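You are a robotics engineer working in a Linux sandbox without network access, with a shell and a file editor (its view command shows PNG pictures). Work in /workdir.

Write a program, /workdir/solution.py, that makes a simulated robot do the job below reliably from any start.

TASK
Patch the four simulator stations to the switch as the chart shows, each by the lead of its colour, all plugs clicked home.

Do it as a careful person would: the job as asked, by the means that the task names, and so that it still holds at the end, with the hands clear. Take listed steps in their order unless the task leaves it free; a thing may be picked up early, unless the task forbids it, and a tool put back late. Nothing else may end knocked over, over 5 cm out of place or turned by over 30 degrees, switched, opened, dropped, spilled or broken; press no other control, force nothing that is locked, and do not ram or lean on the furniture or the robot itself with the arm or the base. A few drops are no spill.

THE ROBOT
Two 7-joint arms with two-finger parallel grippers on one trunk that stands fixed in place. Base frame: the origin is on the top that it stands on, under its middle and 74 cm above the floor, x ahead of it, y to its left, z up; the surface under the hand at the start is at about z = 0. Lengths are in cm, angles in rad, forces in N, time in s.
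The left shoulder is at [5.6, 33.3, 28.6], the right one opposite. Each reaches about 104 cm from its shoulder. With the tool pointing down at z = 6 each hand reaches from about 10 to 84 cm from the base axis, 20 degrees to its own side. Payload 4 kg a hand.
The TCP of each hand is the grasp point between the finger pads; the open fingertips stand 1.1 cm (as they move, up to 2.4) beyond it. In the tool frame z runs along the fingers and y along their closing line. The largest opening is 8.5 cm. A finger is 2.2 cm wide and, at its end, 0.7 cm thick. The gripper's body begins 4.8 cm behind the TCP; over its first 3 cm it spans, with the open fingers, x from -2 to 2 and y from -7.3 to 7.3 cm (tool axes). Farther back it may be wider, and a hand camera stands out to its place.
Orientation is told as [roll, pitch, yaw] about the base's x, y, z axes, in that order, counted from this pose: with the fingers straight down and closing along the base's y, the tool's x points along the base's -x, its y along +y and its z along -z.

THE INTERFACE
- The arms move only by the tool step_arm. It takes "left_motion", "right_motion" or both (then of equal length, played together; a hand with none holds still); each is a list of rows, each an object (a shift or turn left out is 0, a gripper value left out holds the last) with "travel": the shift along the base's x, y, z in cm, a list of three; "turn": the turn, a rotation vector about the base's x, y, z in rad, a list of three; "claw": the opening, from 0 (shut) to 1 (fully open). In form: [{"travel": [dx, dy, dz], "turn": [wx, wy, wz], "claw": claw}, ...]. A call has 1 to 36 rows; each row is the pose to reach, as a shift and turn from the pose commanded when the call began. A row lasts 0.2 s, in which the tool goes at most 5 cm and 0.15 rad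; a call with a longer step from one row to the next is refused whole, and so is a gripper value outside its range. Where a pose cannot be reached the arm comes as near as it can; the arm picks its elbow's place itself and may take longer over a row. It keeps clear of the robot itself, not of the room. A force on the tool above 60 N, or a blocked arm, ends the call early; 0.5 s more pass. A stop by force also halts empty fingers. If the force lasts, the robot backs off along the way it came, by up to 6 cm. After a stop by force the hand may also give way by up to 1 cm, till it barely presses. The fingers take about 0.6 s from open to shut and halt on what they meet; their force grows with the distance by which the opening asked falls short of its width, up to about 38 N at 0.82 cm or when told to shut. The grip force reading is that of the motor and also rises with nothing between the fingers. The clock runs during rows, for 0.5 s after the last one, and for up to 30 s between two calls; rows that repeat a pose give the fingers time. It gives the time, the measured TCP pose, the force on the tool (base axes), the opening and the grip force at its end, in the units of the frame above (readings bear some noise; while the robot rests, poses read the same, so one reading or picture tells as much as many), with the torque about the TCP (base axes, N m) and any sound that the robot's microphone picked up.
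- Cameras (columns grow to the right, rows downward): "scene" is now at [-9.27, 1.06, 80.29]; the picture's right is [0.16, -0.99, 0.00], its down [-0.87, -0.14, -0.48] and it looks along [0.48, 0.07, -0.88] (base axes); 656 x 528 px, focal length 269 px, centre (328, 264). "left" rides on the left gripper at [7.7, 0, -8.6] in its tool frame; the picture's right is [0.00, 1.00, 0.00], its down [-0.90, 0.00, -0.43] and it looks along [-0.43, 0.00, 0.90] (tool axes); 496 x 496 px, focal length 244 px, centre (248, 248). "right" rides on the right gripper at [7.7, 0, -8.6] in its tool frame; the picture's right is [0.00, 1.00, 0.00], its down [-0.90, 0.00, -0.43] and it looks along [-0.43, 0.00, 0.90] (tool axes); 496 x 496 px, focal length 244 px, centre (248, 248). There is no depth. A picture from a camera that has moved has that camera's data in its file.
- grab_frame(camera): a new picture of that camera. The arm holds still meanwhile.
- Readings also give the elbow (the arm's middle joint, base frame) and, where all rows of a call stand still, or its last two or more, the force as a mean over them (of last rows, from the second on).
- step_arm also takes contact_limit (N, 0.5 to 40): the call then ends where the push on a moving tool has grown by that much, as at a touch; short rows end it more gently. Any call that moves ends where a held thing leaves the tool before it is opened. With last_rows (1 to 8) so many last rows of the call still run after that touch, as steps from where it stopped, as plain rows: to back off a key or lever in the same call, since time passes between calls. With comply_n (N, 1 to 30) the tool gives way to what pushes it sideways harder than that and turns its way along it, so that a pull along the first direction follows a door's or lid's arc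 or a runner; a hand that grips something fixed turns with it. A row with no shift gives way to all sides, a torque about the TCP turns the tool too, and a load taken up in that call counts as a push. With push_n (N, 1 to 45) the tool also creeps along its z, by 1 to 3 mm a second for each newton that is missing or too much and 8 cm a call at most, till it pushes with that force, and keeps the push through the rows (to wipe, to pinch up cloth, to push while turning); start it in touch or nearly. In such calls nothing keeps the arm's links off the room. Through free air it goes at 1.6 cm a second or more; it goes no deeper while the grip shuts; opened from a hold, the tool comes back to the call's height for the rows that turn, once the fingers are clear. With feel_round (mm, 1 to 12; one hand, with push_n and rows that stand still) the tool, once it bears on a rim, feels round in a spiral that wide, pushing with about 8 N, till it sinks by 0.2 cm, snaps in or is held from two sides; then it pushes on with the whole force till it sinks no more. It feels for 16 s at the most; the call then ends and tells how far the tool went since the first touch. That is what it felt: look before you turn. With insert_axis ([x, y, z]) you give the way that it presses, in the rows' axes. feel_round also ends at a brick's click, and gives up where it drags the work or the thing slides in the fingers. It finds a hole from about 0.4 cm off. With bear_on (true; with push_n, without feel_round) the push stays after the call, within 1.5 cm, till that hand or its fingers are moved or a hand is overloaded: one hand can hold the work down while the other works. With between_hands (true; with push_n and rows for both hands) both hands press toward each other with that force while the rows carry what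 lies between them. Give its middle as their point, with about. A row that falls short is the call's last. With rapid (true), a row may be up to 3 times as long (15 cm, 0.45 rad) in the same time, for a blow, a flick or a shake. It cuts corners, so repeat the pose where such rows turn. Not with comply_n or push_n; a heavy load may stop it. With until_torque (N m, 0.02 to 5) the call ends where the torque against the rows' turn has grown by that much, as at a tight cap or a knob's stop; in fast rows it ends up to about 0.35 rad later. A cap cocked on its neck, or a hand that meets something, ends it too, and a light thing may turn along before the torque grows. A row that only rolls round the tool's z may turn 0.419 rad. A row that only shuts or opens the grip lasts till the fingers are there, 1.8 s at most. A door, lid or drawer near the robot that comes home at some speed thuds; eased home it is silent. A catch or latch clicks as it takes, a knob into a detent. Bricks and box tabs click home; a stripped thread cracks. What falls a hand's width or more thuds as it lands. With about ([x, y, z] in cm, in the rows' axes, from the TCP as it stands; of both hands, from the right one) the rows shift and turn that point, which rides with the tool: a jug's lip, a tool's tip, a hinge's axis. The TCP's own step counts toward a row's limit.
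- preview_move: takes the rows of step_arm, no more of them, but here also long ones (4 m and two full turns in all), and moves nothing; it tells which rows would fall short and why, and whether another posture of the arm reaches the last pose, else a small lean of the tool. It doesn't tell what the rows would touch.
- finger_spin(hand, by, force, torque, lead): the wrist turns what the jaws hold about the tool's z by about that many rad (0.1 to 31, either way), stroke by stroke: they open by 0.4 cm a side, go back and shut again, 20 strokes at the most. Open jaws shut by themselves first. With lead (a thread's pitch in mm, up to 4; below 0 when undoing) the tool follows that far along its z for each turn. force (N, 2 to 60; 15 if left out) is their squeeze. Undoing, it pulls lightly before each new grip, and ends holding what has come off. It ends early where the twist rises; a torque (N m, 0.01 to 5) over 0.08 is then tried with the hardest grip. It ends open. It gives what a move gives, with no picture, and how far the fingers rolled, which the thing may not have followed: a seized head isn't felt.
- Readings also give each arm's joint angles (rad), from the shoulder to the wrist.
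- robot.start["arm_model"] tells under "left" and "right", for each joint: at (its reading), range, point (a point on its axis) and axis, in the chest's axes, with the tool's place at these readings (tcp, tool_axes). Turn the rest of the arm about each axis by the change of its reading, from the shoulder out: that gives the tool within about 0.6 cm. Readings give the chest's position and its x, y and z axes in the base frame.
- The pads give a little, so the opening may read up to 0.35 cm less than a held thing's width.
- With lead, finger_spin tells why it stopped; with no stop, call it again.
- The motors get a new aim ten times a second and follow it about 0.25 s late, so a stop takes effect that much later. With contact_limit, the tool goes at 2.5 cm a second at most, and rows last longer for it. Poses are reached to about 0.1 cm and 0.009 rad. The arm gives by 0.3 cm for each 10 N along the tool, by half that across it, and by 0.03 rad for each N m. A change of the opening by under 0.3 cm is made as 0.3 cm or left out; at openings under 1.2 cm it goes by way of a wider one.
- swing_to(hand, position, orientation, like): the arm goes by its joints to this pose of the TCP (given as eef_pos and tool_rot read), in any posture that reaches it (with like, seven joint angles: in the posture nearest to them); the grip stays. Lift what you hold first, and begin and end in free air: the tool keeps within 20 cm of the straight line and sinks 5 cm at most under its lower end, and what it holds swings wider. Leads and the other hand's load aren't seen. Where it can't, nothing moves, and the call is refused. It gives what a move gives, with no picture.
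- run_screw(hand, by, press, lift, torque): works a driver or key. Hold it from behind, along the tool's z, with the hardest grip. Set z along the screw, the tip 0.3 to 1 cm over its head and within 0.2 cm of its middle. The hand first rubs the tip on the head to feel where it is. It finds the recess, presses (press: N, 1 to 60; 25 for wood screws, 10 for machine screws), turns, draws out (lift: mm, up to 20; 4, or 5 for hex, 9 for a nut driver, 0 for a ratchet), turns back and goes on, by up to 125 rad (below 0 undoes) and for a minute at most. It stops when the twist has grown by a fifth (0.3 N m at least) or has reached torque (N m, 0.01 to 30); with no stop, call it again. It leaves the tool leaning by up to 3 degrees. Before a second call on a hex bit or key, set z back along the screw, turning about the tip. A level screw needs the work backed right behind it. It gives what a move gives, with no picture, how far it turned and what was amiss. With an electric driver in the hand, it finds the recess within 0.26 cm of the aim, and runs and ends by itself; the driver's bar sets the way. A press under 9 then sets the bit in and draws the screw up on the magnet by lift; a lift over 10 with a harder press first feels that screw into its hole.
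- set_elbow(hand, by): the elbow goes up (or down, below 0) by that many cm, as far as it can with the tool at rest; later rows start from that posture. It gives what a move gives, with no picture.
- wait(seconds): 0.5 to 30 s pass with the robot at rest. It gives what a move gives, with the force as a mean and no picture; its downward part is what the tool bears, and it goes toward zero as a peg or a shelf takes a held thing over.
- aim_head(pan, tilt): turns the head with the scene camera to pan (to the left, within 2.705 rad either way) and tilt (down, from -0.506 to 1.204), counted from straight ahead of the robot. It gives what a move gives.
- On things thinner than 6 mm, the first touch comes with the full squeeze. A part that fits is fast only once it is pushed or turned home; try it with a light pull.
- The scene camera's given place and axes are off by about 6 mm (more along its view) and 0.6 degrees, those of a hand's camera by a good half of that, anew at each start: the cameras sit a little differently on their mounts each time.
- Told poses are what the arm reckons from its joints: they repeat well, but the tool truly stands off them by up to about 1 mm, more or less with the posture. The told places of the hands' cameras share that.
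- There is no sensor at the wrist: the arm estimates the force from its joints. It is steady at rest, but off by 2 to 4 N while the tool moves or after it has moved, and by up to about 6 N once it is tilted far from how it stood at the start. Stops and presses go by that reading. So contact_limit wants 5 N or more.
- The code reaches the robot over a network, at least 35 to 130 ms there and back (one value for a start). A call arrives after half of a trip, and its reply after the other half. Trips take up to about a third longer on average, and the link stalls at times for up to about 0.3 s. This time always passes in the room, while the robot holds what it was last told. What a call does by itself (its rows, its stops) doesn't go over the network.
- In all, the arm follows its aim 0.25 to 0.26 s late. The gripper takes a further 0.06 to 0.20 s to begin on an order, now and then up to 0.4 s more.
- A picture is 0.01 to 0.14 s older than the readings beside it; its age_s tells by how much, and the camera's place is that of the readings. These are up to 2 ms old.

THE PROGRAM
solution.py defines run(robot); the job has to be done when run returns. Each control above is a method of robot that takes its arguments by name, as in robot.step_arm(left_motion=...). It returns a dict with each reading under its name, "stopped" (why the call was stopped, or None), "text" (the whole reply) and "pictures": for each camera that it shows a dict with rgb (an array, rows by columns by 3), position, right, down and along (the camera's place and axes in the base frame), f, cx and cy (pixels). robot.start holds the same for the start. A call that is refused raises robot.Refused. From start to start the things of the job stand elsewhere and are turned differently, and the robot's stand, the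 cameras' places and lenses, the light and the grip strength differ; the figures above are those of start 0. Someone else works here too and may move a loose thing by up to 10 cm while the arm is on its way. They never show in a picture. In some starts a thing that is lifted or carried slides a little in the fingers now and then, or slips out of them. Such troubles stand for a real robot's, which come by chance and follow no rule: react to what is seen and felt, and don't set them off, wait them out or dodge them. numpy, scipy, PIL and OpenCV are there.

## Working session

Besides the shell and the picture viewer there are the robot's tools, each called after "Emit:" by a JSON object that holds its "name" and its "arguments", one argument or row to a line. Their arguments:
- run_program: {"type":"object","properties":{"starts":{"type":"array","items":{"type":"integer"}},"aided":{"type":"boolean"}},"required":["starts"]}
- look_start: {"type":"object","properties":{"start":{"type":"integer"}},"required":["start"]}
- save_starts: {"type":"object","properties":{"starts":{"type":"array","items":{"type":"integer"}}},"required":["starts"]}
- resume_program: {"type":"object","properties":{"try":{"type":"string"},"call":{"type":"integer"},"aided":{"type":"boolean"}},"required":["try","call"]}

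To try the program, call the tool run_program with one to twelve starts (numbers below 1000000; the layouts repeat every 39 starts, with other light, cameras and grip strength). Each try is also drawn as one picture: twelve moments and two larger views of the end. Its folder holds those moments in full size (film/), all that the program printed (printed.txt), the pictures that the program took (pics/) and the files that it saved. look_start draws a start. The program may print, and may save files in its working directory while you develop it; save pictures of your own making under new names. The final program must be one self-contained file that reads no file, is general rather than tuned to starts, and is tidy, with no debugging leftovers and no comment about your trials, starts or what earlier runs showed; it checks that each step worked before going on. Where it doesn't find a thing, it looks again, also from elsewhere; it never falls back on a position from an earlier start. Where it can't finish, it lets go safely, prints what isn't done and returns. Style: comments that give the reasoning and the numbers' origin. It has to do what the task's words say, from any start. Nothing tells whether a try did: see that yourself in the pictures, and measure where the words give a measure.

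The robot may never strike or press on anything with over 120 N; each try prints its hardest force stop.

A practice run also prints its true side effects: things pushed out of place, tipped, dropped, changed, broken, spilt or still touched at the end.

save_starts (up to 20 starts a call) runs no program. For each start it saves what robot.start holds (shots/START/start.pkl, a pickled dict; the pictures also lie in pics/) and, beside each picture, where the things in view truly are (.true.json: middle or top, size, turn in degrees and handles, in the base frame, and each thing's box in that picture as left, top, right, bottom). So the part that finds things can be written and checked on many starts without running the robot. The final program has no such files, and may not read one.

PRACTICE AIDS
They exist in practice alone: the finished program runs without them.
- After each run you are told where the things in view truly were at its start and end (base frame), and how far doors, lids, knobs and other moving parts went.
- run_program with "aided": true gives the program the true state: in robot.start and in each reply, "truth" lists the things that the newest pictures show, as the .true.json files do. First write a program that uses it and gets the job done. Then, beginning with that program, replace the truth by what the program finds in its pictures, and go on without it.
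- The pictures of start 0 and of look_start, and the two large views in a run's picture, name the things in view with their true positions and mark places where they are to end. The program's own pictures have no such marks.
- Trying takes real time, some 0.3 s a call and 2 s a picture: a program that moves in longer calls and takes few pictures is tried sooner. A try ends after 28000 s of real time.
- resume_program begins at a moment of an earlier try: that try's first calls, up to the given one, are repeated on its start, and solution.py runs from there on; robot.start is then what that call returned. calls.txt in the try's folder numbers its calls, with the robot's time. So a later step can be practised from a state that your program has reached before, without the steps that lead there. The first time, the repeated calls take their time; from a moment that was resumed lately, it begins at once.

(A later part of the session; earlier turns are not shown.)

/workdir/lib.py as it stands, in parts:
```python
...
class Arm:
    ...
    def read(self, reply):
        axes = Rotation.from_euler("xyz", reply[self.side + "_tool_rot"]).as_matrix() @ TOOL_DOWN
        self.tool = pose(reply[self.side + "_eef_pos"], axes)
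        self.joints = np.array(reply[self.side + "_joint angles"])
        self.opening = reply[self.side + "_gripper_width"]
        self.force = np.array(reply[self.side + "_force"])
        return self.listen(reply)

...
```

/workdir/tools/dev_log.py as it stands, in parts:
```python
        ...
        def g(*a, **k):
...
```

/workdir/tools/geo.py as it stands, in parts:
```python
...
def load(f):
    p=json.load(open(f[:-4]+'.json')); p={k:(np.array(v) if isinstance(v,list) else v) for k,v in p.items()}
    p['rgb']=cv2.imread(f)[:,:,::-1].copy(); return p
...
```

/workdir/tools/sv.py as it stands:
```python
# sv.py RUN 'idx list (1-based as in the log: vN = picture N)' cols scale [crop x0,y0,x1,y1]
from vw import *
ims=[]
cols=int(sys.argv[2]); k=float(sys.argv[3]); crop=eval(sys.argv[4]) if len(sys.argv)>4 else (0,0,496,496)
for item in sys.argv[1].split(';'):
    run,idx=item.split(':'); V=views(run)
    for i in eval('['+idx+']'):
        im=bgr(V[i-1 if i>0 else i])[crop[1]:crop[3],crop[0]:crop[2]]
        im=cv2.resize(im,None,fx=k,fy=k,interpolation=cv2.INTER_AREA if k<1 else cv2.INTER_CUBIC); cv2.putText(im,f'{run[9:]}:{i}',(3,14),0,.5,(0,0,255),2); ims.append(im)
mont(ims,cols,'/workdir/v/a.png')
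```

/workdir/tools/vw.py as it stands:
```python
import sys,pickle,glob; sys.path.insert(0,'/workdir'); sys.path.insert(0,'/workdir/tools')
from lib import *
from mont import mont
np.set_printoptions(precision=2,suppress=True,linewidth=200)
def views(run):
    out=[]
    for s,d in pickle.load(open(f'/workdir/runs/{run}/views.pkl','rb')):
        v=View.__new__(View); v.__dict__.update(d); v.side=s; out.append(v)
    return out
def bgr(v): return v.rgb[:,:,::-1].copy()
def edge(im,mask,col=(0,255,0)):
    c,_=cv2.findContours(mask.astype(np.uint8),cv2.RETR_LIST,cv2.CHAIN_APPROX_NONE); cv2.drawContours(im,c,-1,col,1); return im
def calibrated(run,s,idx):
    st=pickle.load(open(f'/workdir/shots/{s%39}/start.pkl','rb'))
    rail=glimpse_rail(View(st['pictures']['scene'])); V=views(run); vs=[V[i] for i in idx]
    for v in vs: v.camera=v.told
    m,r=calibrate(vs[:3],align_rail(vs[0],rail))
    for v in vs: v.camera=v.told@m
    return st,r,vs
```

View /workdir/v/a.png

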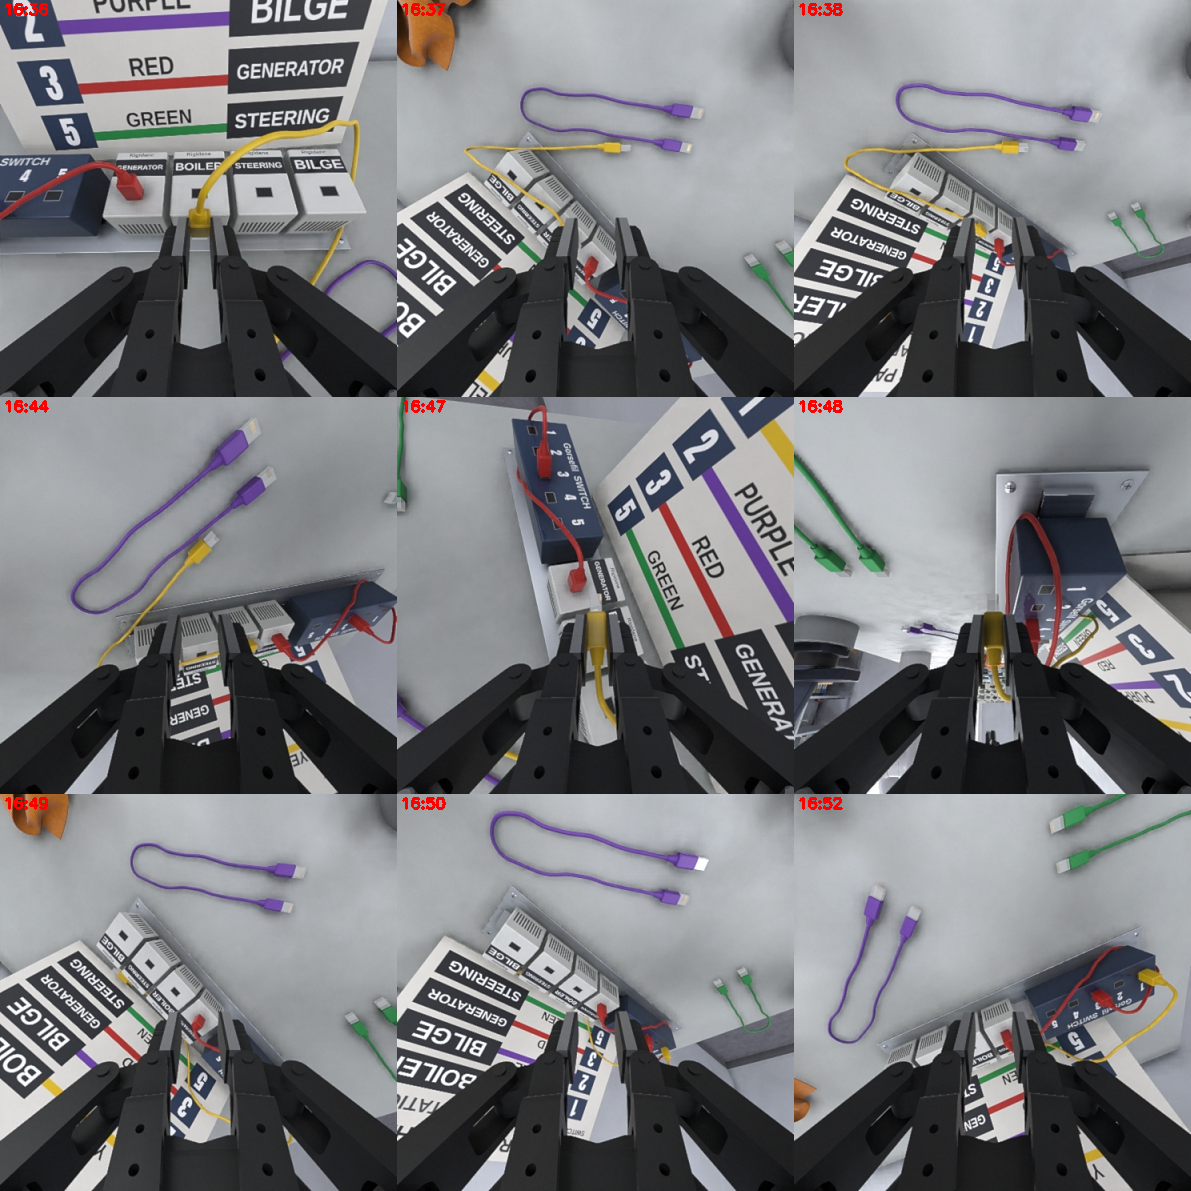

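```bash
cd /workdir; sed -n '/^ 444/,/^ 717/p' runs/033_start19/log.txt | grep -E "grip w|check_hold|SEAT|first touch|sideways|press_down|look_for" | sed -e 's/stopped in row.*first touch/ft/' -e "s/step_arm {[^}]*}//" | cut -c1-250; python tools/att.py 033_start33 | cut -c1-170; python tools/att.py 033_start31 24| cut -c1-170
```

```text
 444.9 #212 v53 look_for green right ['[22.32 12.07  0.69] nose[-0.79 -0.61 -0.  ] roll0', '[20.52 15.47  0.89] nose[-0.72 -0.7  -0.02] roll6'] T[(array([20.3, 15.1,  0.7]), 133, 90, 1.3), (array([21.9, 11.7,  0.7]), 126, 90, 1.3)] (3.5s)
 463.4 #220 v55 grip w 1.41 tip[-0.06 -0.    0.38] lean54.1 (1.2s)
 467.5 #223 v56 check_hold tip[-0.16 -0.02  0.39] lean54.2 mis 0.06/0.04 at [21.74 11.57  9.11] T[(array([21.9, 11.7,  9. ]), 127, 92, 9.7)] (0.1s)
 473.3 #225 v57 check_hold tip[-0.08 -0.09  0.4 ] lean54.3 mis 0.07/0.05 at [37.5  10.84  8.5 ] T[(array([37.2, 10.8,  8.4]), 87, 16, 10.4)] (0.2s)
 486.8 #227 v57      ft: [0.6, -0.01, -0.51]'] ['F[ 0.8 -2.2  4.8] at[39.82 10.99  9.8 ] w1.41']
 486.8 #227 v57     SEAT est [ 0.68 -0.01  0.95]
 489.8 #230 v57 is_held_sideways True 0.40 (0.0s)
 505.9 #246 v57 press_down NOSNAP F[2.5 0.6 3.5] (0.0s)
 508.9 #249 v57 is_held_sideways True 0.06 (0.0s)
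 534.9 #273 v57 press_down NOSNAP F[ 2.  -0.1  5. ] (0.1s)
 552.7 #281 v59 look_for green right ['[18.94 14.18  0.67] nose[-0.94 -0.35 -0.  ] roll0'] T[(array([18.5, 14. ,  0.7]), 110, 90, 1.3)] (1.0s)
 570.9 #289 v61 grip w 1.41 tip[ 0.05 -0.    0.49] lean45.8 (1.0s)
 575.1 #292 v62 check_hold tip[ 0.01 -0.04  0.49] lean45.8 mis 0.07/0.03 at [18.31 13.89  9.01] T[(array([18.5, 14. ,  9. ]), 110, 90, 9.6)] (0.1s)
 582.2 #294 v63 check_hold tip[ 0.25 -0.12  0.49] lean45.7 mis 0.07/0.04 at [37.52 10.92  8.77] T[(array([37.5, 11. ,  8.7]), 91, 0, 10.5)] (0.1s)
 599.8 #296 v63      ft: [-0.63, -0.01, -0.54]'] ['F[-0.5 -0.4  6. ] at[38.69 11.03  9.69] w1.41']
 599.8 #296 v63     SEAT est [-0.55  0.    0.94]
 602.9 #299 v63 is_held_sideways True 0.48 (0.0s)
 618.0 #314 v63 press_down NOSNAP F[ 0.4 -0.1  6.1] (0.0s)
 621.0 #317 v63 is_held_sideways True 0.15 (0.0s)
 641.3 #336 v63 press_down NOSNAP F[ 0.3 -1.1  3.3] (0.1s)
 670.0 #351 v68 look_for green right ['[42.88 11.12  7.5 ] nose[-0.19  0.02 -0.98] roll-1', '[34.13  7.06  0.95] nose[-0.81 -0.55 -0.21] roll-0'] T[(array([33.6,  6.7,  0.9]), 126, 77, 2.1)] (3.0s)
 689.0 #360 v70 grip w 1.44 tip[-0.01 -0.    0.16] lean62.0 (0.6s)
 717.1 #375 v73 look_for green right ['[33.72  6.85  0.94] nose[-0.81 -0.55 -0.21] roll0', '[42.63 10.94  7.52] nose[-0.03  0.12 -0.99] roll14'] T[(array([33.3,  6.6,  0.8]), 123, 78, 1.8)] (2.2s)
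== 033_start33 [36.63, 11.15]
  96 v19 red (-7,17) h-86 p-0 r0 T0 r-62 p2F w1.40 est(-0.0,-0.2,0.9) OK
 164 v26 red (-12,17) h-128 p-0 r0 T0 l38 p5F
 190 v28 red (-12,17) h-126 p-10 r90 T0 l38 p5R w1.33 est(-0.1,0.3,0.9) OK
 275 v35 yel (-7,-2) h83 p-0 r-0 T0 l46/-0.13 p6F w1.43 OK
 348 v42 yel (-13,3) h103 p-7 r90 T4 l46 p0L w1.33 OK
 427 v48 gre (-15,20) h-93 p-0 r0 T0 r70 p4F
 454 v51 gre (-15,20) h-92 p0 r0 T0 r70 p4F w1.40 OK
 523 v58 gre (-20,20) h-165 p-0 r90 T0 r38 p7R w1.33 OK
 623 v65 pur (-19,5) h-153 p-1 r-0 T4 r38 p1F w1.33 CLASS back_away-short
 666 v70 pur (-18,8) h-171 p-0 r-0 T0 r70 p1F w1.27 CLASS
 700 v75 pur (-19,5) h-157 p-0 r-0 T2 r30 p1F w1.33 CLASS back_away-short
 744 v80 pur (-18,9) h-175 p-0 r0 T0 r38 p1F w1.33 CLASS
 790 v85 pur (-19,5) h-158 p-0 r-0 T2 r70 p1F | (-19,5) h-158 p-0 r-0 T2 r80 spot(-18,-0) w1.33 CLASS
 830 v90 pur (-18,9) h-175 p-0 r0 T0 r38 p1F | (-18,9) h-175 p-0 r0 T0 r80 spot(-19,14) w1.33 CLASS
 879 v95 pur (-19,6) h-159 p-0 r-0 T0 r30/0.13 p1F | (-19,6) h-159 p-0 r-0 T0 r80 spot(-18,-0) w1.33 laid
 928 v100 pur (-19,1) h-134 p-1 r90 T4 r-54 p1R w1.27 est(-0.6,0.2,1.7) NOSNAP NOSNAP NOCLICK tug back_away-short
1064 v107 pur (-16,15) h-172 p-9 r-0 T7 r46 p1F w1.40 NOSNAP OK
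1164 v113 pur (-4,22,z6.0) h-162 p-27 r32 T18 l46/0.36 p8F
1198 v116 pur (-3,22,z5.9) h-158 p-20 r83 T18 l54/0.12 p8F w1.33 CLASS
1250 v121 pur (-4,22,z5.7) h-157 p-22 r18 T20 l46/0.27 p8F MISSED
1291 v126 pur (-4,22,z5.6) h-154 p-32 r99 T35 l24/0.13 p8R | (-4,22,z5.6) h-154 p-32 r99 T35 l62/0.11 spot(-12,24) w1.33 LEFT
1364 v132 pur (-5,13,z3.3) h88 p-76 r25 T73 l38 p8F MOVED 0.62/0.33
1398 v138 pur (-5,13,z3.3) h90 p-79 r24 T74 l38 p8F MOVED 0.67/0.47
1434 v143 pur (-6,14,z2.8) h108 p-74 r-48 T65 l24/-0.22 p8F | (-6,14,z2.8) h108 p-74 r-48 T65 r48/-0.22 spot(-15,10)
1463 v146 pur (-6,14,z2.6) h127 p-64 r-24 T65 l24/-0.18 p8F | (-6,14,z2.6) h127 p-64 r-24 T65 r62/-0.18 spot(-12,14) MISSED
1536 v157 pur (-6,14,z2.8) h132 p-62 r84 T64 r54 p8R | (-6,14,z2.8) h132 p-62 r84 T64 r62/-0.12 spot(-12,14) MISSED
1577 v162 pur MISSED
1648 v172 pur (-6,14,z3.0) h132 p-63 r-13 T65 l24 p8F
1678 v175 pur (-5,14,z2.9) h127 p-63 r-17 T65 l24/-0.13 p8F w1.43 POP#778 plug_in-touch
     OUT red
1751 v184 inspect filled [0, 1, 4, 5, 6, 7] latches 6 (1.5s)
1806 v198 red MISSED
1957 v217 red MISSED
2061 v236 red NEITHER
2146 v255 red MISSED
2263 v274 red tug
== 033_start31 [41.64, 45.96]
 104 v16 red (-7,46) h-81 p-0 r0 T0 l30/0.26 p2B w1.45 OK
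 197 v23 red (-11,45) h-84 p-0 r0 T0 l46 p5R w1.39 CLASS
 262 v28 red (-11,45) h-87 p-0 r0 T0 l30 p5B | (-11,45) h-87 p-0 r0 T0 l80 spot(-11,38) w1.39 laid
 320 v33 red (-11,38) h-88 p-0 r0 T0 l30 p5B w1.39 OK
 388 v40 yel (-6,28) h85 p6 r0 T0 l-48/-0.13 p0F MET
 435 v45 yel (-6,28) h83 p0 r-0 T0 l46/-0.13 p0F | (-6,28) h83 p0 r-0 T0 l80/-0.13 spot(-8,35) w1.39 OK
 575 v59 yel NEITHER
 602 v66 yel NEITHER
 627 v73 yel NEITHER
 648 v79 yel NEITHER
 668 v85 yel NEITHER
 692 v92 yel NEITHER
 717 v99 yel NEITHER
 742 v106 yel NEITHER
 773 v112 gre (-19,48) h-63 p0 r0 T0 l30 p4B | (-23,46) h-64 p0 r-0 T0 l100/-0.41 spot(-15,49) w1.39 OK
 877 v119 gre (-23,44) h-135 p-0 r90 T0 l46 p7R w1.39 CLASS
 923 v124 gre (-23,44) h-136 p0 r-0 T0 l30 p7B | (-23,44) h-136 p0 r-0 T0 l62 spot(-29,45) w1.39 laid
 980 v129 gre (-29,45) h-156 p0 r0 T0 l30 p7B | (-29,45) h-156 p0 r0 T0 l48 spot(-29,38) PREVIEW
1027 v132 gre (-29,45) h-157 p-0 r0 T0 l30 p7B | (-29,45) h-157 p-0 r0 T0 l48 spot(-29,38) w1.39 laid
1075 v137 gre (-29,38) h-137 p-0 r-0 T0 l24 p7B PREVIEW
1123 v140 gre (-29,38) h-137 p-0 r-0 T0 l24 p7B | (-29,38) h-137 p-0 r-0 T0 l34 spot(-25,31) PREVIEW back_away-short
1172 v143 gre (-29,38) h-136 p-0 r-0 T0 l30 p7B | (-29,38) h-136 p-0 r-0 T0 l34 spot(-29,45) PREVIEW
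1205 v146 gre (-29,38) h-138 p2 r69 T0 l-54/-0.30 p7R w1.51 ASKEW
1247 v151 gre NEITHER
```

```bash
cd /workdir; cat > tools/tl.py <<'E'
# tl.py RUN colour v0 v1 : truth timeline
import pickle,sys
L=pickle.load(open(f'/workdir/runs/{sys.argv[1]}/views.pkl','rb')); last=None
for i,(s,v) in enumerate(L,1):
    if int(sys.argv[3])<=i<=int(sys.argv[4]):
        k=' '.join('%s y%d t%d'%(t['centre'],t['yaw'],t['tilt']) for t in v['truth'] if t['name'].startswith(sys.argv[2]))
        if k!=last: print(i,k); last=k
E
python tools/tl.py 033_start19 green 56 125; grep -E "heard" runs/033_start19/log.txt | cut -c1-150; cd tools; python sv.py '033_start19:57,58,63,66,68,70,72,78,86' 3 0.8
```

```text
56 [20.2, 15.1, 0.7] y133 t90 [21.9, 11.7, 9.0] y127 t92
57 [18.6, 14.0, 0.7] y114 t90 [37.2, 10.8, 8.4] y87 t16
58 [18.5, 14.0, 0.7] y110 t90 [42.9, 11.1, 6.9] y90 t6
62 [18.5, 14.0, 9.0] y110 t90 [42.9, 11.1, 6.9] y90 t6
63 [37.5, 11.0, 8.7] y91 t0 [42.9, 11.1, 6.9] y90 t6
64 [33.6, 6.7, 0.9] y126 t77 [42.9, 11.1, 6.9] y90 t7
69 [33.5, 6.7, 0.9] y125 t77 [42.9, 11.1, 6.9] y90 t7
71 [33.3, 6.6, 0.8] y123 t78 [42.9, 11.0, 6.9] y90 t7
74 [33.6, 6.3, 0.9] y120 t90 [42.9, 11.0, 6.9] y90 t7
75 [34.2, 5.5, 0.7] y149 t90 [42.9, 11.0, 6.9] y90 t7
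76 [33.2, 5.4, 0.7] y128 t90 [42.9, 11.1, 6.9] y90 t7
81 [32.9, 4.4, 0.7] y135 t82 [42.9, 11.1, 6.9] y90 t7
86 [32.9, 4.4, 9.0] y136 t82 [42.9, 11.1, 6.9] y90 t7
87 [37.5, 10.9, 8.5] y91 t1 [42.9, 11.1, 6.9] y90 t7
88 [37.5, 11.0, 8.3] y91 t0 [42.9, 11.1, 6.9] y90 t7
89 [41.6, 11.0, 7.0] y90 t4 [42.9, 11.1, 6.9] y90 t7
96 [41.6, 11.0, 7.0] y90 t4 [42.9, 11.1, 7.0] y90 t7
121 [41.6, 11.0, 7.0] y90 t5 [42.9, 11.1, 7.0] y90 t7
 258.4 #126 v34     step_arm {} None ['heard: snap'] ['F[ -5.7 -10.9  36.2] at[39.29 17.78  8.3 ] w1.41']
 397.6 #191 v48     step_arm {} None ['heard: snap'] ['F[-1.1  1.2 15.8] at[39.39  3.84  9.07] w1.41']
1251.7 #634 v130     step_arm {} None ['heard: snap'] ['F[-0.9  1.6 15. ] at[ 39.5  -12.84   8.68] w1.41']
1351.2 #680 v140     step_arm {} None ['heard: snap'] ['F[-3.  -8.6 22.8] at[39.44 21.42  9.02] w1.41']
1546.0 #767 v162     step_arm {} None ['heard: snap'] ['F[-0.8 -1.8 14.1] at[39.02 -1.75  8.81] w1.41']
1962.3 #943 v208     step_arm {'contact_limit': 10} stopped in row 3 (right hand): the force on the tool changed by as much as was asked; the commande
```

View /workdir/v/a.png

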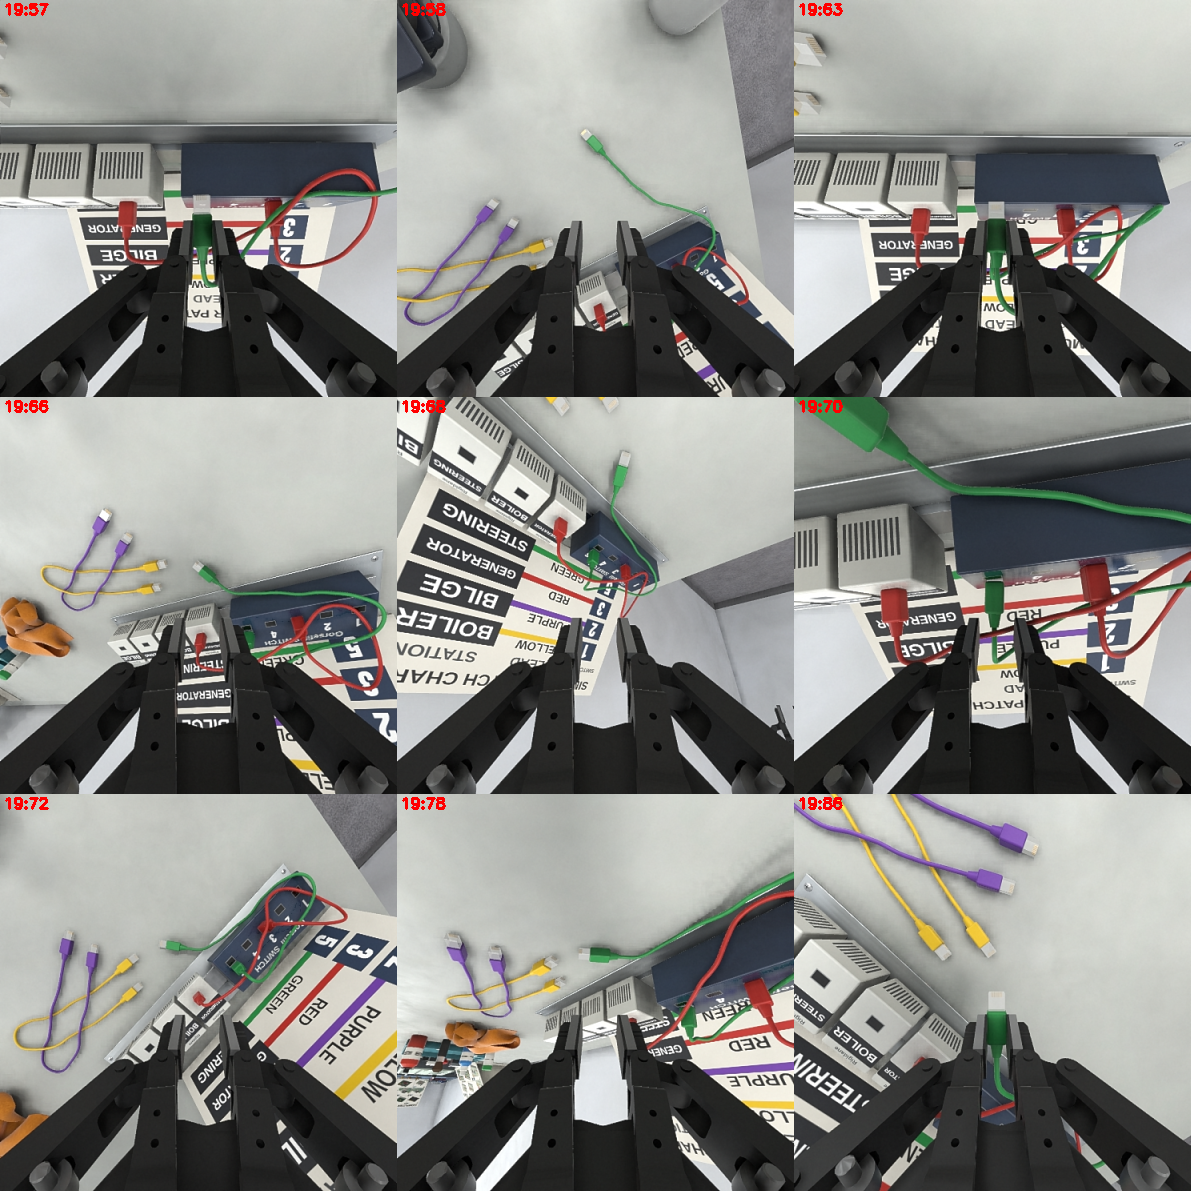

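```bash
cd /workdir; cat > tools/ins3.py <<'E'
import re,glob,sys,numpy as np
def nums(s): return [float(x) for x in re.findall(r'-?\d+\.?\d*',s)]
def rows(runs):
  out=[]
  for f in sorted(x for r in runs.split(',') for x in glob.glob(f'/workdir/runs/{r}_start*/log.txt')):
    L=open(f).read().split('\n')
    for i,l in enumerate(L):
        if 'feel_round' not in l: continue
        ch=[m for m in L[:i] if ' check_hold tip' in m][-1]; on=[m for m in L[:i] if 'onward_route port' in m][-1]; g=[m for m in L[:i] if ' grip w' in m][-1]
        way=[m for m in L[:i] if 'way_to_port' in m and 'none' not in m][-1]
        m=re.search(r'v(\d+) check_hold tip(\[.*?\]) lean(\S+) mis (\S+) at (\[.*?\]) T(.*?\)\])',ch)
        if not m: continue
        T=nums(m[6]); at=nums(m[5]); went=re.search(r"touch: \[([^\]]*)\]",l); est=nums(L[i+1].split('est')[1]) if 'est' in L[i+1] else [9,9,9]
        nxt=[]
        for x in L[i+1:]:
            if 'feel_round' in x or 'SETBACK' in x or 'DONE' in x: nxt.append(x); break
            nxt.append(x)
        ok='DONE' in nxt[-1]; ns=sum('NOSNAP' in x for x in nxt); w=[x.split()[-2] for x in nxt if 'is_held' in x]
        s=nums(on.split('seat')[1])[:2]
        out.append(dict(run=f.split('/')[-2],v=int(m[1]),lean=float(re.search(r'lean (\S+)',way)[1]),seat={(-1,0):'F',(1,0):'B',(0,1):'L',(0,-1):'R'}[int(s[0]),int(s[1])],port=int(nums(on.split('port')[1])[0]),tip=nums(m[2]),tip0=nums(g.split('tip')[1])[:3],mis=m[4],err=np.array(T[:3])-at,tilt=T[4],yaw=T[3],went=nums(went[1]) if went else None,est=est,ok=ok,ns=ns,w=w,sank='sank' in l,width=float(g.split()[5])))
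  return out
if __name__=='__main__':
    R=rows(sys.argv[1]); print(len(R),'feels; ok',sum(r['ok'] for r in R))
    for lo,hi in((0,1),(2,3),(4,5),(6,8),(9,99)):
        S=[r for r in R if lo<=r['tilt']<=hi]; print('tilt',lo,hi,len(S),'ok',sum(r['ok'] for r in S))
    for name,S in(('lean>0',[r for r in R if r['lean']>0]),('lean<0',[r for r in R if r['lean']<0])):
        E=np.array([r['err'] for r in S]); print(name,len(S),'ok',sum(r['ok'] for r in S),'err mean',E.mean(0).round(2),'sd',E.std(0).round(2))
    for k in 'FBLR': S=[r for r in R if r['seat']==k]; print(k,len(S),sum(r['ok'] for r in S))
    for r in R:
        if not r['ok'] or r['ns'] or r['tilt']>5: print(r['run'][1:3]+r['run'][9:].rjust(3),'v%d'%r['v'],'%d%s'%(r['port'],r['seat']),'l%d'%r['lean'],'tip%.1f>%.1f'%(r['tip0'][0],r['tip'][0]),r['mis'],'err',r['err'].round(1),'t%d'%r['tilt'],'went',np.round(r['went'] or 0,1),'z%.1f'%r['est'][2],'OK' if r['ok'] else '--','ns%d'%r['ns'],*r['w'])
E
python tools/ins3.py 024,033
```

```text
209 feels; ok 176
tilt 0 1 139 ok 130
tilt 2 3 39 ok 33
tilt 4 5 10 ok 6
tilt 6 8 13 ok 6
tilt 9 99 8 ok 1
lean>0 184 ok 161 err mean [ 0.02 -0.01 -0.03] sd [0.15 0.11 0.08]
lean<0 25 ok 15 err mean [ 0.04 -0.   -0.39] sd [0.07 0.05 0.16]
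F 137 118
B 10 8
L 22 17
R 40 33
24  0 v59 1L l-54 tip-0.0>0.2 0.15/0.14 err [ 0.  -0.  -0.4] t1 went [ 0.1  0.1 -0.8] z0.9 -- ns0
24  0 v74 0L l-54 tip0.0>0.4 0.16/0.15 err [-0.  -0.  -0.5] t0 went [-0.1  0.3 -0.7] z1.1 -- ns0
24  0 v75 0L l-54 tip0.0>0.4 0.17/0.16 err [ 0.1 -0.  -0.5] t2 went [ 0.   0.1 -0.8] z1.0 -- ns0
24  1 v32 7F l46 tip0.1>0.1 0.07/0.05 err [ 0.1  0.1 -0. ] t6 went [-0.2 -0.1 -0.6] z0.7 OK ns0
24  1 v101 0L l-54 tip-0.0>0.1 0.19/0.18 err [-0.1 -0.  -0.1] t6 went [-0.3 -0.1 -0.2] z1.3 -- ns0
24  1 v102 0L l-54 tip-0.0>0.3 0.22/0.21 err [-0.  -0.1 -0.3] t10 went [-0.   0.3 -0.4] z1.2 -- ns0
24 13 v34 5R l46 tip0.0>0.0 0.11/0.07 err [-0. -0.  0.] t6 went [-0.  -0.  -0.9] z0.5 OK ns0
24 17 v22 5R l-54 tip-0.0>0.4 0.17/0.14 err [ 0.1 -0.  -0.5] t1 went [-0.1  0.2 -0.5] z1.0 -- ns0
24 17 v23 5R l-54 tip-0.0>0.3 0.20/0.12 err [ 0.2 -0.1 -0.4] t4 went [ 0.1  0.3 -0.7] z1.0 -- ns0
24  2 v41 4F l54 tip-0.1>-0.1 0.07/0.04 err [ 0.  -0.1 -0. ] t2 went [-0.3  0.  -0.8] z0.2 -- ns1
24  2 v48 4F l62 tip-0.1>-0.1 0.07/0.05 err [ 0.2 -0.1  0.1] t1 went [-0.4  0.2 -0.5] z0.7 -- ns1
24  2 v61 4F l54 tip0.0>0.1 0.10/0.05 err [-0.1 -0.1  0. ] t11 went [-0.4 -0.1 -0.4] z0.9 -- ns1
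24  5 v65 1F l70 tip-0.0>0.1 0.09/0.05 err [-0.   0.  -0.1] t6 went [ 0.   0.  -0.8] z0.7 OK ns0
24  7 v30 5R l38 tip0.2>0.2 0.07/0.06 err [ 0.3  0.1 -0.1] t6 went [-0.4  0.5 -0.4] z0.9 -- ns0
24  7 v31 5R l38 tip0.2>0.2 0.08/0.07 err [ 0.4 -0.1 -0. ] t20 went [-0.4  0.3 -0.6] z0.8 -- ns1
24  9 v83 1F l30 tip0.2>0.2 0.09/0.02 err [ 0.  -0.2  0.1] t0 went [ 0.   0.2 -0.5] z0.4 -- ns1
33  1 v38 4F l70 tip-0.1>-0.2 0.07/0.06 err [-0.   0.1  0.1] t4 went [-0.3  0.1 -0.5] z0.8 OK ns1 0.17 0.09
33 16 v36 6F l-54 tip0.0>0.3 0.25/0.24 err [-0.   0.  -0.5] t2 went [-0.7  0.1 -0.7] z1.1 -- ns2 0.21 0.16
33 17 v31 7F l30 tip0.3>0.2 0.13/0.08 err [-0.1  0.1  0.1] t8 went [-0.6  0.1 -0.5] z0.7 -- ns2 0.15 0.20
33 17 v107 0R l38 tip0.1>0.2 0.08/0.05 err [ 0.1  0.1 -0.1] t6 went [ 0.1 -0.3 -0.8] z0.4 OK ns0
33 19 v57 4F l54 tip-0.1>-0.1 0.07/0.05 err [-0.3 -0.  -0.1] t16 went [ 0.6 -0.  -0.5] z0.9 -- ns2 0.40 0.06
33 19 v63 4F l46 tip0.1>0.2 0.07/0.04 err [-0.   0.1 -0.1] t0 went [-0.6 -0.  -0.5] z0.9 -- ns2 0.48 0.15
33 19 v87 4F l70 tip-0.0>0.1 0.08/0.04 err [ 0.  -0.  -0.1] t1 went [-0.8  0.1 -0. ] z1.3 -- ns0 0.77
33 19 v88 4F l70 tip-0.0>0.1 0.06/0.04 err [ 0.   0.  -0.1] t0 went [-0.3  0.1 -0.7] z1.0 -- ns2 0.26 0.09
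33 19 v174 0F l30 tip0.3>0.3 0.13/0.08 err [ 0.8  0.  -0.3] t6 went [ 0.1 -0.5 -0.2] z1.4 -- ns0 0.65
33 19 v175 0F l30 tip0.3>0.5 0.11/0.06 err [ 0.7  0.  -0.3] t6 went [ 0.2 -0.8 -0.2] z1.4 -- ns0 0.53
33  2 v79 2F l54 tip0.1>0.1 0.08/0.03 err [ 0.2 -0.1 -0. ] t1 went [-0.5 -0.8 -0.2] z1.1 -- ns0 0.68
33  2 v80 2F l54 tip0.1>0.3 0.09/0.03 err [ 0.4 -0.1 -0. ] t12 went [-1.1 -0.4 -0.8] z0.7 -- ns2 0.42 0.26
33  2 v113 6F l-54 tip-0.0>0.5 0.27/0.25 err [ 0.2  0.1 -1. ] t4 went [-1.6 -0.3 -1.4] z0.5 -- ns2 0.13
33  2 v177 0F l30 tip0.2>0.7 0.13/0.04 err [ 0.4  0.  -0.2] t6 went [-0.3  0.  -0.8] z0.7 -- ns2 0.19 0.21
33  2 v192 0L l54 tip-0.1>-0.3 0.15/0.10 err [ 0.1 -0.3 -0. ] t4 went [ 0.3  0.  -0.6] z0.7 OK ns1 0.05
33 20 v50 2F l46 tip0.1>0.1 0.06/0.03 err [ 0.3 -0.1 -0. ] t2 went [ 0.5 -1.2 -0.2] z1.1 -- ns1 0.43 0.49
33 20 v62 2F l46 tip0.1>0.0 0.07/0.02 err [ 0.2 -0.1 -0. ] t2 went [-1.  -0.  -0.5] z0.8 OK ns1 0.18 0.10
33 20 v139 8F l46 tip0.0>-0.0 0.10/0.05 err [-0.5 -0.2 -0.1] t23 went [ 0.   0.1 -0.2] z1.2 -- ns0 0.80
33 20 v140 8F l46 tip0.0>0.0 0.08/0.04 err [-0.7 -0.1 -0.1] t29 went [-0.7  0.  -0. ] z1.2 -- ns0 0.77
33 31 v116 4B l30 tip0.3>0.3 0.19/0.18 err [0.1 0.1 0.1] t7 went [-0.1  0.2 -0.2] z0.5 OK ns0
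33 31 v162 1F l30 tip0.3>0.2 0.09/0.02 err [ 0.1  0.1 -0.1] t7 went [-0.2  0.1 -0.5] z0.7 OK ns0 0.11
33 31 v243 7B l30 tip0.3>0.3 0.10/0.09 err [-0.1  0.  -0.1] t2 went [ 0.4  0.1 -0.5] z0.8 OK ns1 0.16 0.12
33 33 v104 1R l-54 tip-0.0>0.3 0.18/0.17 err [ 0.1  0.  -0.4] t4 went [ 0.1  0.2 -0. ] z1.7 -- ns2 0.29 0.36
33 33 v111 1F l46 tip0.1>0.2 0.13/0.02 err [ 0.  -0.1  0. ] t1 went [-0.1  0.2 -0.6] z0.5 OK ns1 0.09
33 36 v25 2B l30 tip0.3>0.3 0.12/0.06 err [-0.2  0.  -0.2] t2 went [-0.2 -0.2 -0.4] z1.0 -- ns0 0.72
33 36 v26 2B l30 tip0.3>0.7 0.09/0.03 err [-0.2  0.1 -0.2] t4 went [ 0.6  0.4 -0.4] z1.0 -- ns0 0.73
33 36 v84 4F l24 tip0.3>0.3 0.06/0.04 err [ 0.1  0.  -0.2] t10 went [-0.6 -0.1 -0.8] z0.5 OK ns0
33  7 v34 5R l38 tip0.2>0.4 0.10/0.09 err [ 0.3  0.5 -0.2] t2 went [ 0.3 -0.4 -0.2] z1.3 -- ns0 0.67
33  7 v35 5R l38 tip0.2>0.6 0.11/0.08 err [ 0.3  0.6 -0.1] t6 went [ 0.6 -0.1 -0.2] z1.2 -- ns0 0.85
33  9 v39 2L l54 tip-0.1>-0.1 0.07/0.05 err [-0.1  0.   0. ] t1 went [ 0.2  0.4 -0.7] z0.8 OK ns1 0.29 0.13
```

```bash
cd /workdir; for s in 2 8 20; do python tools/att.py 033_start$s | cut -c1-170; done
```

```text
== 033_start2 [36.64, 11.03]
  69 v15 gre (-22,14) h-135 p-0 r0 T0 r54 p4F w1.32 CLASS
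 102 v20 gre (-18,11) h-113 p-0 r0 T0 r62 p4F w1.32 CLASS
 133 v25 gre (-18,11) h-114 p-0 r90 T0 r-54 p4R w1.32 SLIP
 175 v31 gre (-22,14) h-132 p-0 r0 T0 r70 p4F w1.32 CLASS
 209 v36 gre (-18,11) h-113 p-0 r0 T0 r-62 p4F w1.32 >p4R OK
 270 v42 gre (-24,14) h-146 p-0 r0 T0 l30 p7F
 300 v45 gre (-24,15) h-147 p-0 r0 T0 l30 p7F w1.41 OK
 386 v52 red (-8,16) h-97 p-0 r0 T0 r70 p2F | (-8,16) h-97 p-0 r0 T0 l118 spot(-15,17) MOVED 0.33/0.29
 423 v56 red (-8,16) h-97 p-0 r0 T0 r70 p2F | (-8,16) h-97 p-0 r0 T0 l118 spot(-15,17) MOVED 0.46/0.37
 465 v61 red (-8,16) h-97 p-0 r0 T0 r70 p2F | (-8,16) h-97 p-0 r0 T0 l118 spot(-15,17) w1.41 laid
 513 v66 red (-15,17) h-135 p-6 r-0 T2 l38 p5F w1.41 OK
 587 v72 red (-12,8,z1.3) h-143 p-12 r-0 T12 r54 p2F
 610 v75 red (-12,8) h-142 p-12 r0 T12 r54 p2F w1.43 est(-0.4,-0.8,1.1) est(-1.1,-0.2,0.7) NOSNAP NOSNAP NOCLICK
 782 v89 red (-14,25) h132 p0 r-0 T0 r46 p2F w1.32 CLASS
 824 v94 red (-14,25) h131 p0 r90 T0 l46 p2L
 848 v97 red (-14,25) h130 p-0 r90 T0 l46 p2L w1.32 OK
 938 v104 yel (-9,-0) h60 p6 r-0 T0 l-48 p6F w1.41 CLASS
 979 v109 yel (-9,0) h60 p5 r-0 T0 l-54 p6F w1.41 est(-1.7,-0.3,0.5) NOSNAP NOSNAP NOCLICK
1098 v116 yel (-4,-1,z4.0) h172 p-58 r5 T60 l38 p6F w1.41 OK
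1158 v123 yel (-11,2) h103 p-0 r0 T0 l-54 p0L w1.41 CLASS
1201 v128 yel (-12,2) h104 p1 r-9 T0 r38/0.13 p0F | (-12,2) h104 p1 r-9 T0 l80/-0.16 spot(-15,7) w1.41 laid
1245 v133 yel (-15,7) h109 p-0 r0 T0 r30 p0F
1269 v136 yel (-15,7) h108 p-2 r68 T0 l38/-0.30 p0L w1.43 CLASS
1338 v141 yel (-15,7) h110 p-0 r0 T0 r30 p0F
1358 v144 yel (-15,6) h109 p-3 r64 T0 l30/-0.41 p0L w1.43 CLASS
1407 v149 yel (-15,7) h111 p-0 r0 T0 r30 p0F
1432 v152 pur (-22,-4) h88 p-0 r-0 T0 l62 p8F w1.41 OK
1515 v159 pur (-12,-9) h145 p-0 r0 T0 r70 p1F
1539 v161 pur (-12,-9) h146 p-0 r0 T0 r70 p1F w1.41 OK
1615 v168 yel (-13,3) h114 p-2 r45 T0 l-54/-0.41 p0R | (-13,3) h114 p-2 r45 T0 r80/0.41 spot(-15,7) w1.43 laid
1663 v173 yel (-13,4) h111 p-4 r45 T0 r30/0.29 p0F w1.52 NOSNAP NOSNAP NOCLICK
1768 v180 yel (-0,24,z8.0) h144 p-90 r-44 T86 r24 p0F MET
1823 v188 yel (0,25,z7.9) h180 p-82 r1 T86 l54/0.14 p0L w1.32 NOSNAP OK
1937 v198 inspect filled [0, 1, 2, 4, 5, 6, 7, 8] latches 8 (1.5s)
== 033_start8 [41.63, 16.02]
  81 v15 red (-6,19) h-93 p-0 r0 T0 r62/0.26 p5F | (-6,19) h-93 p-0 r0 T0 r80/0.13 spot(-8,15) w1.39 OK
 156 v22 red (-12,19,z1.6) h-150 p-22 r-39 T22 r38/-0.38 p2F w1.32 CLASS
 203 v27 red (-11,18,z1.6) h-148 p-23 r40 T23 r46/0.27 p2F | (-11,18,z1.6) h-148 p-23 r40 T23 r80/0.38 spot(-18,12) w1.44 CLASS
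 248 v32 red (-11,18,z1.4) h-149 p-22 r0 T23 r38 p2F | (-11,18,z1.4) h-149 p-22 r0 T23 r80 spot(-18,12) w1.39 CLASS
 297 v37 red (-11,18,z1.4) h-149 p-22 r0 T23 r46 p2F | (-11,18,z1.4) h-149 p-22 r0 T23 r80 spot(-18,12) w1.44 OK back_away-short
 372 v44 yel (-8,3) h92 p0 r0 T0 r62 p6F w1.39 OK
 438 v51 yel (-12,3) h116 p-3 r25 T0 r30/-0.13 p0F w1.92 ASKEW
 496 v56 yel (-12,3) h116 p-3 r28 T0 r24/-0.13 p0F | (-12,3) h116 p-3 r28 T0 r80/0.41 spot(-22,8) w1.27 laid
 556 v61 yel (-22,8) h136 p-1 r-1 T1 r24 p0F w1.32 CLASS
 599 v66 yel (-22,8) h136 p-1 r-2 T1 r38 p0F w1.32 CLASS
 639 v71 yel (-22,8) h137 p-1 r0 T1 r30 p0F w1.32 CLASS
 681 v76 yel (-22,8) h137 p-2 r-4 T1 r24 p0F | (-22,8) h137 p-2 r-4 T1 r62 spot(-25,12) w1.32 CLASS
 726 v81 yel NEITHER
 754 v89 yel (-22,8) h136 p-2 r-1 T1 r30 p0F w1.32 CLASS
 797 v94 yel (-22,8) h137 p-0 r90 T1 l46 p0L
 820 v97 gre (-16,17) h-71 p0 r0 T0 r62 p4F w1.39 OK
 903 v104 gre (-20,16) h-144 p-0 r90 T0 r54 p7R w1.27 OK
 991 v111 pur (-11,11) h100 p-0 r-0 T0 r30 p1F w1.39 OK
1066 v118 pur (-16,18) h-172 p-0 r90 T0 r54 p8R w1.39 CLASS
1112 v123 pur (-16,18) h-174 p0 r0 T0 l54 p8F
1133 v126 pur (-16,18) h-173 p-0 r0 T0 l54 p8F w1.39 OK
1210 v133 yel (-16,2) h140 p-0 r-0 T0 r30/-0.13 p0F
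1236 v136 yel (-16,2) h141 p-0 r-0 T0 r30/-0.13 p0F w1.32 CLASS
1284 v141 yel (-16,2) h142 p-2 r-0 T0 r38 p0F w1.27 CLASS
1329 v146 yel (-16,2) h142 p-1 r-1 T0 r30/-0.13 p0F w1.32 CLASS
1375 v151 yel (-16,2) h143 p-0 r90 T0 l46 p0L | (-16,2) h143 p-0 r90 T0 r80 spot(-22,1)
1401 v154 yel (-16,2) h144 p-0 r90 T0 l-54 p0L w1.32 plug_in-touch
1465 v160 yel (-19,4) h143 p-0 r0 T-4 l46 p0L w1.39 CLASS
1527 v165 yel (-19,4) h143 p0 r0 T-3 r24/-0.26 p0F
1553 v168 yel (-19,4) h143 p0 r-0 T-3 r24/-0.26 p0F w1.44 plug_in-touch
1618 v174 yel (-19,4) h144 p-6 r0 T6 r24 p0F grip-short back_away-short
1656 v179 yel (-19,4) h144 p-6 r0 T5 r30 p0F | (-19,4) h144 p-6 r0 T5 r80 spot(-15,8) w1.39 plug_in-touch
1724 v185 yel NEITHER
1751 v193 yel (-19,4) h153 p-8 r0 T9 r30 p0F w1.39 POP#772 OK
     OUT yellow
1851 v203 inspect filled [0, 1, 2, 4, 5, 7, 8] latches 7 (1.7s)
1865 v206 yel (-11,4) h-36 p-0 r-0 T0 r46 p6F w1.44 OK
1971 v216 inspect filled [0, 1, 2, 4, 5, 6, 7, 8] latches 8 (1.9s)
== 033_start20 [41.7, 16.13]
  81 v18 red (-8,18) h-86 p-0 r0 T0 r62 p5F w1.40 CLASS
 122 v23 red (-8,18) h-86 p-0 r0 T0 l24 p5F | (-8,18) h-86 p-0 r0 T0 r80 spot(-8,12)
 147 v26 red (-8,18) h-86 p-0 r0 T0 l24/0.13 p5F | (-8,18) h-86 p-0 r0 T0 l80 spot(-8,12) w1.40 OK
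 222 v33 red (-12,16,z1.2) h-149 p-15 r0 T15 l46 p2L w1.40 CLASS
 283 v38 red (-12,16,z1.2) h-150 p-14 r0 T15 r38/-0.13 p2F | (-12,16,z1.2) h-150 p-14 r0 T15 l80 spot(-15,8)
 306 v41 red (-12,16,z1.2) h-149 p-14 r0 T15 r38/-0.13 p2F w1.40 CLASS
 352 v46 red (-12,16) h-152 p-13 r0 T14 r46 p2F | (-12,16) h-152 p-13 r0 T14 r80 spot(-15,8) w1.40 est(0.5,-1.2,1.1) NOSNAP NOCLICK
 462 v53 red (-11,17,z1.6) h-150 p-25 r24 T26 l38/0.37 p2L | (-11,17,z1.6) h-150 p-25 r24 T26 r80/0.37 spot(-12,12) w1.45 laid
 507 v58 red (-12,12) h-134 p-13 r-0 T12 r46 p2F w1.45 est(-0.9,-0.0,0.8) NOSNAP OK
 612 v65 yel (-6,7) h88 p0 r0 T0 r46/-0.26 p6F w1.45 OK
 679 v72 yel (-11,7) h119 p0 r-0 T0 r30/-0.26 p0F w1.31 CLASS
 726 v77 yel (-11,7) h119 p-2 r-3 T0 r38/-0.13 p0F w1.31 CLASS
 772 v82 yel (-11,7) h121 p-2 r-1 T0 r30/-0.26 p0F | (-11,7) h121 p-2 r-1 T0 r80 spot(-15,8) w1.31 laid
 817 v87 yel (-15,8) h124 p-1 r-2 T0 r24 p0F w1.31 CLASS
 863 v92 yel (-14,8) h123 p-2 r-2 T0 r30 p0F w1.31 CLASS
 908 v97 yel (-14,8) h124 p-2 r-2 T0 r24 p0F MET
 955 v102 yel (-14,8) h124 p-1 r-2 T0 r38 p0F | (-14,8) h124 p-1 r-2 T0 r62 spot(-8,12) w1.31 CLASS
1004 v107 yel NEITHER
1030 v115 yel (-14,8) h124 p-0 r90 T0 l54 p0L
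1071 v118 gre (-16,15) h-69 p-0 r0 T0 r62 p4F w1.40 OK
1152 v125 gre (-20,13) h-142 p-0 r90 T0 r54 p7R w1.31 OK
1224 v132 pur (-23,1) h100 p0 r-0 T0 l54 p8F
1249 v135 pur (-23,1) h101 p-0 r-0 T0 l46 p8F w1.40 est(-0.0,0.1,1.2) est(-0.6,0.0,1.2) NOCLICK
1361 v143 pur (-14,1) h71 p0 r-0 T0 l-54 p8F w1.40 est(-0.2,0.0,0.9) OK
1430 v150 pur (-20,0) h162 p-0 r-0 T0 r30 p1F
1454 v153 pur (-20,0) h162 p-0 r0 T0 r30 p1F w1.40 OK
1525 v160 yel (-13,7) h128 p-2 r-3 T0 r30 p0F w1.31 CLASS
1571 v165 yel (-13,7) h129 p-0 r90 T0 l46 p0L
1594 v168 yel (-13,7) h129 p-0 r90 T0 l46 p0L w1.31 plug_in-touch
1682 v174 yel (-13,7) h129 p-0 r-0 T1 l54 p0L w1.29 plug_in-touch
1757 v180 yel (-13,7) h129 p-0 r-0 T2 l62 p0L | (-13,7) h129 p-0 r-0 T2 l80 spot(-12,12) w1.29 plug_in-touch
1821 v186 yel NEITHER
1851 v194 yel (-14,7) h135 p-0 r-0 T0 l46 p0L w1.40 CLASS
1908 v199 yel (-13,7) h135 p0 r-0 T0 r38 p0F
1934 v202 yel (-14,7) h135 p0 r0 T0 r38 p0F w1.40 plug_in-touch
1995 v208 yel (-14,7) h135 p-9 r-0 T10 r30 p0F w1.40 POP#904 OK
     OUT yellow
2076 v218 inspect filled [0, 1, 2, 4, 5, 7, 8] latches 7 (1.8s)
2088 v221 yel (-2,-14) h-67 p-0 r-0 T1 r70/0.41 p6F | (-2,-14) h-67 p-0 r-0 T1 r80/0.26 spot(-12,8) w1.47 laid
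2159 v226 yel (-15,7) h128 p-10 r0 T12 r46 p6F w1.45 est(-0.6,-0.0,0.9) OK
2256 v236 inspect filled [0, 1, 2, 4, 5, 6, 7, 8] latches 8 (2.0s)
```

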